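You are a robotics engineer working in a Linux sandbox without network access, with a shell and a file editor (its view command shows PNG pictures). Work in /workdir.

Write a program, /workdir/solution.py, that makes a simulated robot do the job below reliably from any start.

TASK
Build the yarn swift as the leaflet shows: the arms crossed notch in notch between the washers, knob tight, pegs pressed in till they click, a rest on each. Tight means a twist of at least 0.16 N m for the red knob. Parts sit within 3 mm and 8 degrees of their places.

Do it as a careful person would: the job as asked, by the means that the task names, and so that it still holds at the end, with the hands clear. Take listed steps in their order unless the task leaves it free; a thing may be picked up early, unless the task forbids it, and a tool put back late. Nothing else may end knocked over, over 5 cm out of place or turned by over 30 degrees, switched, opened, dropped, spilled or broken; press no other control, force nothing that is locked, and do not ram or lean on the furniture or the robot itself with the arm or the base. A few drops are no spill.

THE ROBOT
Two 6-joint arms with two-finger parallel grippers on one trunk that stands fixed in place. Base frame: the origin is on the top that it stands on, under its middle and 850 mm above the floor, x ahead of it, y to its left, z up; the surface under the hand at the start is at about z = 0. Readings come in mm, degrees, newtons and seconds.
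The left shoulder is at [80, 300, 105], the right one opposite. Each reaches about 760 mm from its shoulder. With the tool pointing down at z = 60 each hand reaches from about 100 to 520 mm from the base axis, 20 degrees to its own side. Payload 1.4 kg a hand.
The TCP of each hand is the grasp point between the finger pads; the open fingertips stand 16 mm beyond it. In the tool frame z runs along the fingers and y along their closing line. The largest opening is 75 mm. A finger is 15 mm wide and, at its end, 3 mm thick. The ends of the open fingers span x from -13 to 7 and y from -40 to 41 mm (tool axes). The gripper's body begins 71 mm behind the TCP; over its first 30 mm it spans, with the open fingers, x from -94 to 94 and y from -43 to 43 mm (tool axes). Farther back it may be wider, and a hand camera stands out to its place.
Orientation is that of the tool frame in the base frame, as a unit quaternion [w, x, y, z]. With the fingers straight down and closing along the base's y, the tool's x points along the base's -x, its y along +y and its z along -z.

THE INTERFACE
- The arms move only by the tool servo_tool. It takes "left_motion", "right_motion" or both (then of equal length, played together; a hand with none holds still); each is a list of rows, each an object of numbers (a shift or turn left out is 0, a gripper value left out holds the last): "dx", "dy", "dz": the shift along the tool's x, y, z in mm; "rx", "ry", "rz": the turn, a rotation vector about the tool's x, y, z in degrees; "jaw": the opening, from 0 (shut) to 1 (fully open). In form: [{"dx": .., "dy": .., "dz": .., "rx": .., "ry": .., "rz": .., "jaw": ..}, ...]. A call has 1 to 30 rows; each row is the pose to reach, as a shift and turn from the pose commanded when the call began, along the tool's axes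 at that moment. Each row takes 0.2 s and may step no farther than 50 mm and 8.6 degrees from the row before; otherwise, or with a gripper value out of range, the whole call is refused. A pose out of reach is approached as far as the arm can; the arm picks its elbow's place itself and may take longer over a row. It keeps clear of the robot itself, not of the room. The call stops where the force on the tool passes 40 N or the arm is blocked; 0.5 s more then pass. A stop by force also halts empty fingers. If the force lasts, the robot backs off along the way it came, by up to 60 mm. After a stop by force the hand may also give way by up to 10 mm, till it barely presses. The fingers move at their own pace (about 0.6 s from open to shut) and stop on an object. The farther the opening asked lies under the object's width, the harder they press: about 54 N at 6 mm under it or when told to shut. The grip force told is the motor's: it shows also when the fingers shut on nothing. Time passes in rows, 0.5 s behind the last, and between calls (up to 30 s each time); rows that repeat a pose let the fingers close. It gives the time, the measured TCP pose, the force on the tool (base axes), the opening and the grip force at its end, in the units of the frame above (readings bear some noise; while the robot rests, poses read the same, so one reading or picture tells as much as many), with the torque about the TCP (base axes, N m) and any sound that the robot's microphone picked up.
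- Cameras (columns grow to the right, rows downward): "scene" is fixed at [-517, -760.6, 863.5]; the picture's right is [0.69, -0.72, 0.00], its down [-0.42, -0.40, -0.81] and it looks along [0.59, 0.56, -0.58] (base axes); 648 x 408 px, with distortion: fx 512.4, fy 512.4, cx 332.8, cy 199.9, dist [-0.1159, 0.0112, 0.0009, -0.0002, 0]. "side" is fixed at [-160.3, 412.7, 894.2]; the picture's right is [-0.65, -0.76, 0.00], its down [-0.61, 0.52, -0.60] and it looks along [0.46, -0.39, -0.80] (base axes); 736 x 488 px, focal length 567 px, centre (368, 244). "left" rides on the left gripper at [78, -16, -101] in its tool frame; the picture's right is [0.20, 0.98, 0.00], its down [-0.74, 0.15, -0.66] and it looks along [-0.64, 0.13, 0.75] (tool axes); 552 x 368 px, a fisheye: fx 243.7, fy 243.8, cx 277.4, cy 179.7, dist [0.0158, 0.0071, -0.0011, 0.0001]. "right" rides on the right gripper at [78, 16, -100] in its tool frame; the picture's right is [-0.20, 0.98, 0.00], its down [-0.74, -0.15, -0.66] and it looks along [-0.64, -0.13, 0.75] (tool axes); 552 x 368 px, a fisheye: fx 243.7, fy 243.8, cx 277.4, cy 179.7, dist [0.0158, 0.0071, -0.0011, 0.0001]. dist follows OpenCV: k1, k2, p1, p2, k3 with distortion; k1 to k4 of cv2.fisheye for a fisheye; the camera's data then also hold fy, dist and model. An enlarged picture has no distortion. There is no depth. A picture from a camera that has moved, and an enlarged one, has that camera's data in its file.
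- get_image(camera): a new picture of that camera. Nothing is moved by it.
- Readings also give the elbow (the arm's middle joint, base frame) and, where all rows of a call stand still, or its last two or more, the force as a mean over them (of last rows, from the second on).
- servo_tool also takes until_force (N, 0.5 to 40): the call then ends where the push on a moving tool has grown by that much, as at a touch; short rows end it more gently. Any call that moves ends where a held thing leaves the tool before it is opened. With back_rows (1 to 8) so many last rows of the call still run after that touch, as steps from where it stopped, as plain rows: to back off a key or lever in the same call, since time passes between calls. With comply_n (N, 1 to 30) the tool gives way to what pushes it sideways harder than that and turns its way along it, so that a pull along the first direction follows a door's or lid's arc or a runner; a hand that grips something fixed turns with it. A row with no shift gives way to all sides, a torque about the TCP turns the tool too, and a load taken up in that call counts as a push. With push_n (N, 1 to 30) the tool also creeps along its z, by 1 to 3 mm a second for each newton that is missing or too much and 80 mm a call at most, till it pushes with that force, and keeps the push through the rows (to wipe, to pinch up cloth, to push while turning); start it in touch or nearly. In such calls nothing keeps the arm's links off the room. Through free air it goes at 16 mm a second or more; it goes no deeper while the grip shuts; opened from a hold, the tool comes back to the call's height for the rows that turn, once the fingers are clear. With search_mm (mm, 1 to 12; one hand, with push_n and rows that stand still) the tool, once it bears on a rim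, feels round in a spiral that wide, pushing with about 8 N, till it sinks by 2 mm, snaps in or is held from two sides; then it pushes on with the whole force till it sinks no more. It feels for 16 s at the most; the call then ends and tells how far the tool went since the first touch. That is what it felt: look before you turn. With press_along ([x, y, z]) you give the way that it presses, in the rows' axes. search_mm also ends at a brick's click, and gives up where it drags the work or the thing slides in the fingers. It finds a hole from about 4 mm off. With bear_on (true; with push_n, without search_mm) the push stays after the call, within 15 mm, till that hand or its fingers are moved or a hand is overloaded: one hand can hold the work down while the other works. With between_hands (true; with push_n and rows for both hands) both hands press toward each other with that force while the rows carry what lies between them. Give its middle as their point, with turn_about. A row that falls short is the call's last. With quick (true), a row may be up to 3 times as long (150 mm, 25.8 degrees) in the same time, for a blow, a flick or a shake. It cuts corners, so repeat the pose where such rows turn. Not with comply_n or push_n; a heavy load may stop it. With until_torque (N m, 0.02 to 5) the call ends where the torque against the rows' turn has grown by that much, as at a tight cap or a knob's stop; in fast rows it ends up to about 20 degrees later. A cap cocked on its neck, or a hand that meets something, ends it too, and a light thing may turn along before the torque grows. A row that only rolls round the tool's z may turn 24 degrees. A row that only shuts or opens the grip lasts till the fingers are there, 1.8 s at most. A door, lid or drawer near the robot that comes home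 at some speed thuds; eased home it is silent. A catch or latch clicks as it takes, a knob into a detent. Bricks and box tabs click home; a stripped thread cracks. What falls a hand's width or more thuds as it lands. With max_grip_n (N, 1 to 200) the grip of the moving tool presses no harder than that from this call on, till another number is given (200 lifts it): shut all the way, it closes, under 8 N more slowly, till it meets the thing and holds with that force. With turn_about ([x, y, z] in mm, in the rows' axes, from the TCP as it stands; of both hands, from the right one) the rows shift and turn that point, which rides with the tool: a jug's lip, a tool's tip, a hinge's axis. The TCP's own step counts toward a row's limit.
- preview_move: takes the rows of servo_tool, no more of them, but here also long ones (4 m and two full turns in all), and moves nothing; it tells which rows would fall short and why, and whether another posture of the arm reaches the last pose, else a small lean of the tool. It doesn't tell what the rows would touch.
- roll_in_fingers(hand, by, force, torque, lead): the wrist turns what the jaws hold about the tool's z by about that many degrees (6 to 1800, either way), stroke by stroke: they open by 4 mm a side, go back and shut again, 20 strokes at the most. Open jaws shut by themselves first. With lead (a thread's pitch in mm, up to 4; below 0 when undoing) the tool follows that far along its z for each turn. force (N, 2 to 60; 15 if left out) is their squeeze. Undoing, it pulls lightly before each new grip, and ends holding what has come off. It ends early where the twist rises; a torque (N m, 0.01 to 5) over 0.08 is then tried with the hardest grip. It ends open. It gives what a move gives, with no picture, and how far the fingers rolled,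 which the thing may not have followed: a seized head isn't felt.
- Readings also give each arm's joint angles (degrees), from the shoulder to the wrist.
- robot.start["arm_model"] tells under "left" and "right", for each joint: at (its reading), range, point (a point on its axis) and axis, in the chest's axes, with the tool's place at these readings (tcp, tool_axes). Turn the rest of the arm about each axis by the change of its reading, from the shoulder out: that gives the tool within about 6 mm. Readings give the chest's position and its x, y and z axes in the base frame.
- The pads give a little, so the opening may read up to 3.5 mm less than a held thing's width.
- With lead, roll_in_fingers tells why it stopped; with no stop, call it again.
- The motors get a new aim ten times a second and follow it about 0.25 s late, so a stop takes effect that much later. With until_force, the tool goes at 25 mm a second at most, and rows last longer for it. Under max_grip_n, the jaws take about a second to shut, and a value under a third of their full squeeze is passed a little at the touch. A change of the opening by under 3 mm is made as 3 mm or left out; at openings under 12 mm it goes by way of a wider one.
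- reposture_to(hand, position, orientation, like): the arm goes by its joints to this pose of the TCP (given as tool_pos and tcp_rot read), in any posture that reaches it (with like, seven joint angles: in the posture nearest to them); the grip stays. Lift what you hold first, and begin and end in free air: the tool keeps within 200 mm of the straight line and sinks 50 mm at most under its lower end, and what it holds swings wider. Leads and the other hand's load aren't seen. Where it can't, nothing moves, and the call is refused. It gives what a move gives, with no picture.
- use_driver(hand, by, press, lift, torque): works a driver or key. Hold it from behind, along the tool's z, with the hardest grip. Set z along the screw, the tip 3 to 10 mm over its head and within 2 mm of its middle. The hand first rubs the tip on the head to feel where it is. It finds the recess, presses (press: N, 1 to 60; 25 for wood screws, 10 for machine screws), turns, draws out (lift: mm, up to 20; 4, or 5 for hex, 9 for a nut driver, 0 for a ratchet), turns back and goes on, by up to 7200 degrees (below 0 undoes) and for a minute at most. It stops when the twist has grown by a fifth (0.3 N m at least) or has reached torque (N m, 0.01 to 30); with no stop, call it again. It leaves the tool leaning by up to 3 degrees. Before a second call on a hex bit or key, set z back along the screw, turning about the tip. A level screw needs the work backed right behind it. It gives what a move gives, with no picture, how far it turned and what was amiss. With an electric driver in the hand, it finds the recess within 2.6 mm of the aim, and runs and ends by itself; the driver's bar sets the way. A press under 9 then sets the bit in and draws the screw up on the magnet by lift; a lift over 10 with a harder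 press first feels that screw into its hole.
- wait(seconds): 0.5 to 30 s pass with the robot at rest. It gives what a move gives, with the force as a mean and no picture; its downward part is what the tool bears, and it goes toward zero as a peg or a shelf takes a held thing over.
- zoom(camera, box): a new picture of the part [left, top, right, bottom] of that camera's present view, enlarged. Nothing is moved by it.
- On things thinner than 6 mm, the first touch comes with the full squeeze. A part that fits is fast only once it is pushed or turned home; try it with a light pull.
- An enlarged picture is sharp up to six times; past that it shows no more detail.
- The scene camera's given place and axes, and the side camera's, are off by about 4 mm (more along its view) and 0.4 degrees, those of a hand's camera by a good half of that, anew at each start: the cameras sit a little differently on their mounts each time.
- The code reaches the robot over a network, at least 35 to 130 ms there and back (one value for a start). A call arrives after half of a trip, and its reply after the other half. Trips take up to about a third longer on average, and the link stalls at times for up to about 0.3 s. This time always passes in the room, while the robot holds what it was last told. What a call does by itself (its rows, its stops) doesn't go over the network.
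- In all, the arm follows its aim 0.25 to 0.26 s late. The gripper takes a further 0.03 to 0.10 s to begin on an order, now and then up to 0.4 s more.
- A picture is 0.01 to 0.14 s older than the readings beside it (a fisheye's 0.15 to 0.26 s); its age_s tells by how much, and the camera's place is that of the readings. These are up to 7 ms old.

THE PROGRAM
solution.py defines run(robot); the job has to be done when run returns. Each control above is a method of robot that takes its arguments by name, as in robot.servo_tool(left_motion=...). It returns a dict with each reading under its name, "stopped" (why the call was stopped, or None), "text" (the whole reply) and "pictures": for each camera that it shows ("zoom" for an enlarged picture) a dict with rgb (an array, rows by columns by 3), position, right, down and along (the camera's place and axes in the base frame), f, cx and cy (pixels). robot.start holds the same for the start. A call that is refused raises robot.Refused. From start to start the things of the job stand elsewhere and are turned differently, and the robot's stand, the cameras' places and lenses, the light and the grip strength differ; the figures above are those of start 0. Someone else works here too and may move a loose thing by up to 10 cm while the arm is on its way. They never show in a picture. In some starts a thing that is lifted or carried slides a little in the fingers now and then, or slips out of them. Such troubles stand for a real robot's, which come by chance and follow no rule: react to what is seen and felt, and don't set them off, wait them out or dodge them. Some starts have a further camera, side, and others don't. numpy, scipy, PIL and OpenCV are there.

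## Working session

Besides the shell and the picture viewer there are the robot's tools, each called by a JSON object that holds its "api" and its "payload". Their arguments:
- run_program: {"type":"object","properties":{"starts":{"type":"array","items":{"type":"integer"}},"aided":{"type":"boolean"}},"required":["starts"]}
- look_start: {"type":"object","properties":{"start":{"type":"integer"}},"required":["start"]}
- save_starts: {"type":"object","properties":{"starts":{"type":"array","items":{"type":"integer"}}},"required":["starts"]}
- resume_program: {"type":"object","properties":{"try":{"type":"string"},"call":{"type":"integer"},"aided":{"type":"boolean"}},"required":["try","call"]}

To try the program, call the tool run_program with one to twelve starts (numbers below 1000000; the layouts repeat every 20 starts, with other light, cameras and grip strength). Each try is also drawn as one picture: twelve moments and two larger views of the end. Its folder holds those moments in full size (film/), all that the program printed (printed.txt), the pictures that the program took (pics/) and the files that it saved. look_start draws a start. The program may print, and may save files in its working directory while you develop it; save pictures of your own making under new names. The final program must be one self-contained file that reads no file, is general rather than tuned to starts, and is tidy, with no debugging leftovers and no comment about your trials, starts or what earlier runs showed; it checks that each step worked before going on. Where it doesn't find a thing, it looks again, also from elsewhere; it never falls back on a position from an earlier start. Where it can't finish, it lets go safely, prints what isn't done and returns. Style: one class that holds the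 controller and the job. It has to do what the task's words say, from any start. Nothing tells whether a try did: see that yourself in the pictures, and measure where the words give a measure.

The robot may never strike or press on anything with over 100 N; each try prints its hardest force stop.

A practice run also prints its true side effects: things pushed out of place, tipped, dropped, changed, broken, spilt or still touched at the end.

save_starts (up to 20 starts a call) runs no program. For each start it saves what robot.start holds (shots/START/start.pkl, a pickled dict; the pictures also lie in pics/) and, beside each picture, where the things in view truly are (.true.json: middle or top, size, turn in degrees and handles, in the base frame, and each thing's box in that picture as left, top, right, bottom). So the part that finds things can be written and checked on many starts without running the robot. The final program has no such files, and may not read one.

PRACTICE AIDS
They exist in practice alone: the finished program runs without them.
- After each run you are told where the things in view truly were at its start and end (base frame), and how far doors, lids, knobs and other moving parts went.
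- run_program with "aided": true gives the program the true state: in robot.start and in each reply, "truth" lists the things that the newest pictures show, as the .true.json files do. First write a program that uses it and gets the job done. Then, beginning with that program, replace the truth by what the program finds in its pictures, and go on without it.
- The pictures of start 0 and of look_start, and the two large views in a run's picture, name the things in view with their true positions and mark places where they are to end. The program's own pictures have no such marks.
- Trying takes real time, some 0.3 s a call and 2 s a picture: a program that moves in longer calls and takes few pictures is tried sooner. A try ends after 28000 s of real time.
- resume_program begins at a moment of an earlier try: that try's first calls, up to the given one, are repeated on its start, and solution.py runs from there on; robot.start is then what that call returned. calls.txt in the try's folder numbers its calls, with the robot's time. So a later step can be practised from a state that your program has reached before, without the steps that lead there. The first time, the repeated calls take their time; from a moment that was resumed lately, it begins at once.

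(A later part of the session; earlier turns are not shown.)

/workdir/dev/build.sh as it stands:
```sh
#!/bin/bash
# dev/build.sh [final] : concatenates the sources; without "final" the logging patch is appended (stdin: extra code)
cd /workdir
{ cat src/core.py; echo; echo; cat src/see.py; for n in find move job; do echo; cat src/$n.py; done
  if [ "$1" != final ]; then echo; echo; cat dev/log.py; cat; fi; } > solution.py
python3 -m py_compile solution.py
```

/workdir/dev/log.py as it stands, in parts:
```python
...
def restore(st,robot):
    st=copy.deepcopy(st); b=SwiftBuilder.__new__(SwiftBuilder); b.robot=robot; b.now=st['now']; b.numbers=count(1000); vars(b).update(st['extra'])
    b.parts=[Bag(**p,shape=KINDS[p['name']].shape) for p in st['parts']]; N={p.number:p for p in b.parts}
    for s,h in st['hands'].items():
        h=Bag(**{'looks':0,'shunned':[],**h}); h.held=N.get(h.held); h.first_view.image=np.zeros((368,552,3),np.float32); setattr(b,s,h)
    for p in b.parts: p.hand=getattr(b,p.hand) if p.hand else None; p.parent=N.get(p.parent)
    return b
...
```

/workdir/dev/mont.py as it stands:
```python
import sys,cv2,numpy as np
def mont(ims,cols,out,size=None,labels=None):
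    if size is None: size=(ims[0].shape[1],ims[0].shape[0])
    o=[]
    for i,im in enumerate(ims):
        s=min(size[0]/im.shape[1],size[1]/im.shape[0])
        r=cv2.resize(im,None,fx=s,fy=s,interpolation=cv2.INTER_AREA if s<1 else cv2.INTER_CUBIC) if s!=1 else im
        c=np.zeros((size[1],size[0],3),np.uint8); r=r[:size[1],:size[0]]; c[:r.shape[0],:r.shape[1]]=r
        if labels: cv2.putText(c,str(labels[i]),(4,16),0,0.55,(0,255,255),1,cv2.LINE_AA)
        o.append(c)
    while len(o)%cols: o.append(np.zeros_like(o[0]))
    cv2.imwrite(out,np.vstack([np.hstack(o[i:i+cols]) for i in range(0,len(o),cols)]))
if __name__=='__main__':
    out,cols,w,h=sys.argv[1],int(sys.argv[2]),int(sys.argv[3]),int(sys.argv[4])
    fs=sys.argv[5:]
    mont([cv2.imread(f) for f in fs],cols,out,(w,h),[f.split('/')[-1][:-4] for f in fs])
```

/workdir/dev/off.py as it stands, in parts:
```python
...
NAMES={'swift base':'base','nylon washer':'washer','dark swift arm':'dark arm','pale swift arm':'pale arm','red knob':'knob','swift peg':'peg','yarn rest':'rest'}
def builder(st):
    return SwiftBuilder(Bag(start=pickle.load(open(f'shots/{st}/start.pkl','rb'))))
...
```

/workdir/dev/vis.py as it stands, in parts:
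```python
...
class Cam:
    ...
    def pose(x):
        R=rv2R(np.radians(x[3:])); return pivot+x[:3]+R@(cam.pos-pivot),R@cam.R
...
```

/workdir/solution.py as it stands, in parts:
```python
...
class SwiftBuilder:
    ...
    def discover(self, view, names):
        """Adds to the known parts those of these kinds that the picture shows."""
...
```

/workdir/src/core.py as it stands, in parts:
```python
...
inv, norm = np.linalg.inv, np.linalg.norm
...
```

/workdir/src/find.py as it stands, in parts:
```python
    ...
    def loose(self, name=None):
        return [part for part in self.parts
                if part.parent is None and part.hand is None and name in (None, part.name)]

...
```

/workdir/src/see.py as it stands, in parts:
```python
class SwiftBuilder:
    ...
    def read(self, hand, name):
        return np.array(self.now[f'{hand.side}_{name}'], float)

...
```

{"api": "run_program", "payload": {"starts": [101,73,60,75,42,56], "aided": true}}

```text
start 101: the program ran to its end; ended at 19 s after 13 calls; force stops 0; side effects: none; picture: runs/049_start101/film.png
truly, at the start (base frame, mm): swift base middle [285.0, -20.0, 50.0], turned 0.0 degrees; dark swift arm middle [320.0, 285.0, 17.0], turned -90.0 degrees; nylon washer middle [235.0, 375.0, 13.0], turned -90.0 degrees; yarn rest middle [265.0, -226.0, 16.0], turned -90.0 degrees; yarn rest middle [265.0, -290.0, 16.0], turned -90.0 degrees; pale swift arm middle [395.0, 285.0, 17.0], turned -90.0 degrees; nylon washer middle [223.0, 273.0, 13.0], turned -109.0 degrees; yarn rest middle [265.0, -354.0, 16.0], turned -90.0 degrees; yarn rest middle [265.0, -418.0, 16.0], turned -90.0 degrees; swift peg middle [345.0, -226.0, 67.0], turned -90.0 degrees; swift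 peg middle [345.0, -290.0, 67.0], turned -90.0 degrees; swift peg middle [345.0, -354.0, 67.0], turned -90.0 degrees; swift peg middle [345.0, -418.0, 67.0], turned -90.0 degrees; red knob middle [235.0, 195.0, 20.0], turned -90.0 degrees; peg board middle [305.0, -322.0, 14.0], turned -90.0 degrees; arm board middle [305.0, 285.0, 4.0], turned -90.0 degrees
truly, at the end (base frame, mm): swift base middle [285.0, -20.0, 50.0], turned 0.0 degrees; dark swift arm middle [320.0, 285.0, 17.0], turned -90.0 degrees; nylon washer middle [235.0, 375.0, 13.0], turned -90.0 degrees; yarn rest middle [265.0, -226.0, 16.0], turned -90.0 degrees; yarn rest middle [265.0, -290.0, 16.0], turned -90.0 degrees; pale swift arm middle [395.0, 285.0, 17.0], turned -90.0 degrees; nylon washer middle [223.0, 273.0, 13.0], turned -109.0 degrees; yarn rest middle [265.0, -354.0, 16.0], turned -90.0 degrees; yarn rest middle [265.0, -418.0, 16.0], turned -90.0 degrees; swift peg middle [345.0, -226.0, 67.0], turned -90.0 degrees; swift peg middle [345.0, -290.0, 67.0], turned -90.0 degrees; swift peg middle [345.0, -354.0, 67.0], turned -90.0 degrees; swift peg middle [345.0, -418.0, 67.0], turned -90.0 degrees; red knob middle [235.0, 195.0, 20.0], turned -90.0 degrees; arm board middle [305.0, 285.0, 4.0], turned -90.0 degrees; peg board middle [305.0, -322.0, 14.0], turned -90.0 degrees
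calls 13 steps 1 real 39

start 73: the program ran to its end; ended at 19 s after 13 calls; force stops 0; side effects: none; picture: runs/049_start73/film.png
truly, at the start (base frame, mm): swift base middle [285.0, -20.0, 50.0], turned 0.0 degrees; dark swift arm middle [320.0, 285.0, 17.0], turned -90.0 degrees; nylon washer middle [244.0, 334.0, 13.0], turned 96.0 degrees; yarn rest middle [265.0, -226.0, 16.0], turned -90.0 degrees; yarn rest middle [265.0, -290.0, 16.0], turned -90.0 degrees; pale swift arm middle [395.0, 285.0, 17.0], turned -90.0 degrees; nylon washer middle [235.0, 285.0, 13.0], turned -90.0 degrees; yarn rest middle [265.0, -354.0, 16.0], turned -90.0 degrees; yarn rest middle [265.0, -418.0, 16.0], turned -90.0 degrees; swift peg middle [345.0, -226.0, 67.0], turned -90.0 degrees; swift peg middle [345.0, -290.0, 67.0], turned -90.0 degrees; swift peg middle [345.0, -354.0, 67.0], turned -90.0 degrees; swift peg middle [345.0, -418.0, 67.0], turned -90.0 degrees; red knob middle [235.0, 195.0, 20.0], turned -90.0 degrees; peg board middle [305.0, -322.0, 14.0], turned -90.0 degrees; arm board middle [305.0, 285.0, 4.0], turned -90.0 degrees
truly, at the end (base frame, mm): swift base middle [285.0, -20.0, 50.0], turned 0.0 degrees; dark swift arm middle [320.0, 285.0, 17.0], turned -90.0 degrees; nylon washer middle [244.0, 334.0, 13.0], turned 96.0 degrees; yarn rest middle [265.0, -226.0, 16.0], turned -90.0 degrees; yarn rest middle [265.0, -290.0, 16.0], turned -90.0 degrees; pale swift arm middle [395.0, 285.0, 17.0], turned -90.0 degrees; nylon washer middle [235.0, 285.0, 13.0], turned -90.0 degrees; yarn rest middle [265.0, -354.0, 16.0], turned -90.0 degrees; yarn rest middle [265.0, -418.0, 16.0], turned -90.0 degrees;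 swift peg middle [345.0, -226.0, 67.0], turned -90.0 degrees; swift peg middle [345.0, -290.0, 67.0], turned -90.0 degrees; swift peg middle [345.0, -354.0, 67.0], turned -90.0 degrees; swift peg middle [345.0, -418.0, 67.0], turned -90.0 degrees; red knob middle [235.0, 195.0, 20.0], turned -90.0 degrees; peg board middle [305.0, -322.0, 14.0], turned -90.0 degrees; arm board middle [305.0, 285.0, 4.0], turned -90.0 degrees
calls 13 steps 1 real 41

start 60: the program ran to its end; ended at 20 s after 13 calls; force stops 0; side effects: none; picture: runs/049_start60/film.png
truly, at the start (base frame, mm): swift base middle [285.0, -20.0, 50.0], turned 0.0 degrees; dark swift arm middle [320.0, 285.0, 17.0], turned -90.0 degrees; nylon washer middle [251.0, 373.0, 13.0], turned -90.0 degrees; yarn rest middle [265.0, -226.0, 16.0], turned -90.0 degrees; yarn rest middle [265.0, -290.0, 16.0], turned -90.0 degrees; pale swift arm middle [395.0, 285.0, 17.0], turned -90.0 degrees; nylon washer middle [254.0, 288.0, 13.0], turned -18.0 degrees; yarn rest middle [265.0, -354.0, 16.0], turned -90.0 degrees; yarn rest middle [258.0, -409.0, 16.0], turned -15.0 degrees; swift peg middle [345.0, -226.0, 67.0], turned -90.0 degrees; swift peg middle [345.0, -290.0, 67.0], turned -90.0 degrees; swift peg middle [345.0, -354.0, 67.0], turned -90.0 degrees; swift peg middle [345.0, -418.0, 67.0], turned -90.0 degrees; red knob middle [235.0, 195.0, 20.0], turned -90.0 degrees; peg board middle [305.0, -322.0, 14.0], turned -90.0 degrees; arm board middle [305.0, 285.0, 4.0], turned -90.0 degrees
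truly, at the end (base frame, mm): swift base middle [285.0, -20.0, 50.0], turned 0.0 degrees; dark swift arm middle [320.0, 285.0, 17.0], turned -90.0 degrees; nylon washer middle [251.0, 373.0, 13.0], turned -90.0 degrees; yarn rest middle [265.0, -226.0, 16.0], turned -90.0 degrees; yarn rest middle [265.0, -290.0, 16.0], turned -90.0 degrees; pale swift arm middle [395.0, 285.0, 17.0], turned -90.0 degrees; nylon washer middle [254.0, 288.0, 13.0], turned -18.0 degrees; yarn rest middle [265.0, -354.0, 16.0], turned -90.0 degrees; yarn rest middle [258.0, -409.0, 16.0], turned -15.0 degrees; swift peg middle [345.0, -226.0, 67.0], turned -90.0 degrees; swift peg middle [345.0, -290.0, 67.0], turned -90.0 degrees; swift peg middle [345.0, -354.0, 67.0], turned -90.0 degrees; swift peg middle [345.0, -418.0, 67.0], turned -90.0 degrees; red knob middle [235.0, 195.0, 20.0], turned -90.0 degrees; peg board middle [305.0, -322.0, 14.0], turned -90.0 degrees; arm board middle [305.0, 285.0, 4.0], turned -90.0 degrees
calls 13 steps 1 real 34

start 75: the program ran to its end; ended at 29 s after 18 calls; force stops 0; side effects: none; picture: runs/049_start75/film.png
truly, at the start (base frame, mm): swift base middle [283.0, -34.0, 50.0], turned 1.0 degrees; dark swift arm middle [320.0, 285.0, 17.0], turned -90.0 degrees; nylon washer middle [231.0, 332.0, 13.0], turned -5.0 degrees; yarn rest middle [262.0, -226.0, 16.0], turned -89.0 degrees; yarn rest middle [263.0, -290.0, 16.0], turned -89.0 degrees; pale swift arm middle [395.0, 285.0, 17.0], turned -90.0 degrees; nylon washer middle [235.0, 285.0, 13.0], turned -90.0 degrees; yarn rest middle [264.0, -354.0, 16.0], turned -89.0 degrees; yarn rest middle [265.0, -418.0, 16.0], turned -89.0 degrees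; swift peg middle [342.0, -225.0, 67.0], turned -89.0 degrees; swift peg middle [343.0, -289.0, 67.0], turned -89.0 degrees; swift peg middle [344.0, -353.0, 67.0], turned -89.0 degrees; swift peg middle [345.0, -417.0, 67.0], turned -89.0 degrees; red knob middle [235.0, 195.0, 20.0], turned -90.0 degrees; peg board middle [304.0, -322.0, 14.0], turned -89.0 degrees; arm board middle [305.0, 285.0, 4.0], turned -90.0 degrees
truly, at the end (base frame, mm): swift base middle [283.0, -34.0, 50.0], turned 1.0 degrees; dark swift arm middle [320.0, 285.0, 17.0], turned -90.0 degrees; nylon washer middle [231.0, 332.0, 13.0], turned -5.0 degrees; yarn rest middle [262.0, -226.0, 16.0], turned -89.0 degrees; yarn rest middle [263.0, -290.0, 16.0], turned -89.0 degrees; pale swift arm middle [395.0, 285.0, 17.0], turned -90.0 degrees; nylon washer middle [235.0, 285.0, 13.0], turned -90.0 degrees; yarn rest middle [264.0, -354.0, 16.0], turned -89.0 degrees; yarn rest middle [265.0, -418.0, 16.0], turned -89.0 degrees; swift peg middle [342.0, -225.0, 67.0], turned -89.0 degrees; swift peg middle [343.0, -289.0, 67.0], turned -89.0 degrees; swift peg middle [344.0, -353.0, 67.0], turned -89.0 degrees; swift peg middle [345.0, -417.0, 67.0], turned -89.0 degrees; red knob middle [235.0, 195.0, 20.0], turned -90.0 degrees; arm board middle [305.0, 285.0, 4.0], turned -90.0 degrees; peg board middle [304.0, -322.0, 14.0], turned -89.0 degrees
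truly, parts that move: label printer power switch turns from -7 (shut) to 7 (open) degrees: -7 at the start, -7 to -7 on the way, -7 at the end
calls 18 steps 1 real 56

start 42: the program ran to its end; ended at 30 s after 18 calls; force stops 0; side effects: none; picture: runs/049_start42/film.png
truly, at the start (base frame, mm): swift base middle [285.0, -20.0, 50.0], turned 0.0 degrees; dark swift arm middle [305.0, 289.0, 17.0], turned -90.0 degrees; nylon washer middle [235.0, 375.0, 13.0], turned -90.0 degrees; yarn rest middle [265.0, -226.0, 16.0], turned -90.0 degrees; yarn rest middle [265.0, -290.0, 16.0], turned -90.0 degrees; pale swift arm middle [395.0, 285.0, 17.0], turned -90.0 degrees; nylon washer middle [247.0, 277.0, 13.0], turned 148.0 degrees; yarn rest middle [265.0, -354.0, 16.0], turned -90.0 degrees; yarn rest middle [275.0, -418.0, 16.0], turned -94.0 degrees; swift peg middle [345.0, -226.0, 67.0], turned -90.0 degrees; swift peg middle [345.0, -290.0, 67.0], turned -90.0 degrees; swift peg middle [345.0, -354.0, 67.0], turned -90.0 degrees; swift peg middle [345.0, -418.0, 67.0], turned -90.0 degrees; red knob middle [235.0, 195.0, 20.0], turned -90.0 degrees; peg board middle [305.0, -322.0, 14.0], turned -90.0 degrees; arm board middle [305.0, 285.0, 4.0], turned -90.0 degrees
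truly, at the end (base frame, mm): swift base middle [285.0, -20.0, 50.0], turned 0.0 degrees; dark swift arm middle [305.0, 289.0, 17.0], turned -90.0 degrees; nylon washer middle [235.0, 375.0, 13.0], turned -90.0 degrees; yarn rest middle [265.0, -226.0, 16.0], turned -90.0 degrees; yarn rest middle [265.0, -290.0, 16.0], turned -90.0 degrees; pale swift arm middle [395.0, 285.0, 17.0], turned -90.0 degrees; nylon washer middle [247.0, 277.0, 13.0], turned 148.0 degrees; yarn rest middle [265.0, -354.0, 16.0], turned -90.0 degrees; yarn rest middle [275.0, -418.0, 16.0], turned -94.0 degrees; swift peg middle [345.0, -226.0, 67.0], turned -90.0 degrees; swift peg middle [345.0, -290.0, 67.0], turned -90.0 degrees; swift peg middle [345.0, -354.0, 67.0], turned -90.0 degrees; swift peg middle [345.0, -418.0, 67.0], turned -90.0 degrees; red knob middle [235.0, 195.0, 20.0], turned -90.0 degrees; peg board middle [305.0, -322.0, 14.0], turned -90.0 degrees; arm board middle [305.0, 285.0, 4.0], turned -90.0 degrees
truly, parts that move: label printer power switch turns from -7 (shut) to 7 (open) degrees: -7 at the start, -7 to -7 on the way, -7 at the end
calls 18 steps 1 real 63

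start 56: the program ran to its end; ended at 28 s after 18 calls; force stops 0; side effects: none; picture: runs/049_start56/film.png
truly, at the start (base frame, mm): swift base middle [285.0, -20.0, 50.0], turned 0.0 degrees; dark swift arm middle [320.0, 285.0, 17.0], turned -90.0 degrees; nylon washer middle [235.0, 375.0, 13.0], turned -90.0 degrees; yarn rest middle [248.0, -236.0, 16.0], turned -83.0 degrees; yarn rest middle [257.0, -299.0, 16.0], turned -83.0 degrees; pale swift arm middle [395.0, 285.0, 17.0], turned -90.0 degrees; nylon washer middle [235.0, 285.0, 13.0], turned -90.0 degrees; yarn rest middle [265.0, -363.0, 16.0], turned -83.0 degrees; yarn rest middle [273.0, -426.0, 16.0], turned -83.0 degrees; swift peg middle [328.0, -225.0, 67.0], turned -83.0 degrees; swift peg middle [336.0, -289.0, 67.0], turned -83.0 degrees; swift peg middle [344.0, -352.0, 67.0], turned -83.0 degrees; swift peg middle [353.0, -416.0, 67.0], turned -83.0 degrees; red knob middle [235.0, 195.0, 20.0], turned -90.0 degrees; arm board middle [305.0, 285.0, 4.0], turned -90.0 degrees; peg board middle [301.0, -326.0, 14.0], turned -83.0 degrees
truly, at the end (base frame, mm): swift base middle [285.0, -20.0, 50.0], turned 0.0 degrees; dark swift arm middle [320.0, 285.0, 17.0], turned -90.0 degrees; nylon washer middle [235.0, 375.0, 13.0], turned -90.0 degrees; yarn rest middle [248.0, -236.0, 16.0], turned -83.0 degrees; yarn rest middle [257.0, -299.0, 16.0], turned -83.0 degrees; pale swift arm middle [395.0, 285.0, 17.0], turned -90.0 degrees; nylon washer middle [235.0, 285.0, 13.0], turned -90.0 degrees; yarn rest middle [265.0, -363.0, 16.0], turned -83.0 degrees; yarn rest middle [273.0, -426.0, 16.0], turned -83.0 degrees; swift peg middle [328.0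, -225.0, 67.0], turned -83.0 degrees; swift peg middle [336.0, -289.0, 67.0], turned -83.0 degrees; swift peg middle [344.0, -352.0, 67.0], turned -83.0 degrees; swift peg middle [353.0, -416.0, 67.0], turned -83.0 degrees; red knob middle [235.0, 195.0, 20.0], turned -90.0 degrees; peg board middle [301.0, -326.0, 14.0], turned -83.0 degrees; arm board middle [305.0, 285.0, 4.0], turned -90.0 degrees
truly, parts that move: label printer power switch turns from -7 (shut) to 7 (open) degrees: -7 at the start, -7 to -7 on the way, -7 at the end
calls 18 steps 1 real 48
```

```bash
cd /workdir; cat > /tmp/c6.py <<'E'
exec(open('/workdir/dev/off.py').read())
for d in sorted(glob.glob('runs/049_*')):
    L=pickle.load(open(d+'/log.pkl','rb')); b=restore(L['saved'][0][2],None); T={}
    for e in L['views']:
        for o in e['truth'] or []:
            if o['name'] in NAMES: T[NAMES[o['name']],round(o['centre'][0]),round(o['centre'][1])]=np.array(o['centre'][:2])
    M=[min((norm(q.pose[:2,3]-c),k) for k,c in T.items() if k[0]==q.name) for q in b.parts]
    print(d[5:],''.join(e['side'][0] for e in L['views']),len(b.parts),'distinct',len({m[1] for m in M}),'worst %.1f %s'%max(M),[tuple(p.pose[:2,3].round(0).astype(int).tolist()) for p in b.loose('peg')])
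E
python3 /tmp/c6.py
```

```text
049_start101 llrrr 14 distinct 14 worst 7.5 ('pale arm', 395, 285) [(350, -290), (351, -355), (350, -226), (352, -420)]
049_start42 llllrrr 14 distinct 14 worst 8.0 ('base', 285, -20) [(348, -289), (347, -353), (349, -224), (346, -418)]
049_start56 llllrrr 14 distinct 14 worst 8.8 ('washer', 235, 375) [(351, -355), (342, -291), (332, -227), (360, -419)]
049_start60 llrrr 14 distinct 14 worst 4.4 ('rest', 265, -226) [(347, -291), (346, -355), (347, -225), (346, -420)]
049_start73 llrrr 14 distinct 14 worst 14.8 ('base', 285, -20) [(351, -290), (349, -354), (353, -225), (347, -419)]
049_start75 llllrrr 14 distinct 14 worst 10.1 ('peg', 345, -417) [(349, -289), (352, -354), (355, -419), (345, -225)]
```

```bash
cd /workdir && cat > /tmp/c7.py <<'E'
exec(open('/workdir/dev/off.py').read())
for st in list(range(500,520))[int(sys.argv[1])::2]:
    b=builder(st); h=b.left; b.discover(h.first_view,['dark arm','pale arm'])
    T={NAMES[o['name']]:o['centre'][:2] for o in json.load(open(f'shots/{st}/pics/000_left.true.json')) if o['name'] in NAMES} if 0 else None
    print(st,h.cast[:2],b.right.cast[:2],[(p.name[0],*p.pose[:2,3].round(0).astype(int).tolist(),round(float(p.match),2)) for p in b.parts])
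E
(for k in 0 1; do OMP_NUM_THREADS=1 timeout 500 python3 /tmp/c7.py $k > /tmp/rs$k.txt 2>&1 & done; wait); sort /tmp/rs0.txt /tmp/rs1.txt | sed "s/'//g"
dev/build.sh final && cp solution.py dev/final050.py && rm -rf dev/bak050 && cp -r src dev/bak050 && awk 'length>120{print FILENAME": "FNR}' solution.py; grep -c '^class ' solution.py; grep -n 'print(\|open(\|pickle\|truth\|TODO' solution.py
```

```text
500 [ 0.03 -0.01] [ 0.04 -0.02] [(d, 319, 286, 0.97), (p, 394, 286, 0.89)]
501 [0.02 0.  ] [ 0.03 -0.02] [(p, 396, 285, 0.73)]
502 [-0.02  0.07] [0.01 0.02] [(p, 394, 286, 0.89)]
503 [-0.04  0.04] [-0.05  0.01] [(d, 317, 282, 0.97), (p, 392, 285, 0.91)]
504 [-0.02  0.02] [-0.01 -0.  ] [(d, 318, 283, 0.9), (p, 393, 284, 0.7)]
505 [-0.   -0.03] [-0.02 -0.02] [(d, 317, 276, 1.0), (p, 391, 281, 0.91)]
506 [ 0.03 -0.01] [ 0.04 -0.03] [(d, 318, 297, 0.96), (p, 391, 282, 0.89)]
507 [-0.02  0.01] [ 0.03 -0.03] [(d, 320, 288, 1.0), (p, 394, 286, 0.94)]
508 [-0.01  0.02] [ 0.01 -0.  ] [(d, 321, 288, 0.99), (p, 396, 287, 0.93)]
509 [0.01 0.06] [ 0.03 -0.01] [(d, 318, 285, 0.96), (p, 393, 284, 0.97)]
510 [ 0.03 -0.03] [ 0.02 -0.05] [(d, 318, 295, 0.83), (p, 393, 290, 0.62)]
511 [ 0.02 -0.05] [ 0.06 -0.08] [(d, 319, 285, 1.0), (p, 394, 284, 0.9)]
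512 [ 0.03 -0.04] [-0.   -0.01] [(d, 319, 288, 0.9), (p, 394, 288, 0.97)]
513 [ 0.01 -0.06] [ 0.03 -0.1 ] [(d, 318, 285, 0.88), (p, 393, 281, 0.88)]
514 [ 0.04 -0.02] [ 0.02 -0.01] [(d, 317, 287, 0.82), (p, 392, 286, 0.73)]
515 [-0.    0.06] [0.   0.03] [(d, 315, 287, 0.94), (p, 390, 284, 0.95)]
516 [ 0.06 -0.06] [-0.01 -0.04] [(d, 320, 279, 0.9), (p, 395, 286, 0.91)]
517 [-0.03  0.01] [-0.03  0.01] [(d, 319, 288, 1.0), (p, 393, 287, 0.83)]
518 [-0.02  0.01] [ 0.05 -0.01] [(d, 320, 288, 0.97), (p, 395, 286, 0.91)]
519 [-0.06 -0.01] [ 0.01 -0.05] [(d, 316, 288, 1.0), (p, 391, 286, 0.94)]
1
1560:            print(f'Stopped: {trouble}. Not done: {", ".join(self.remaining())}.')
```

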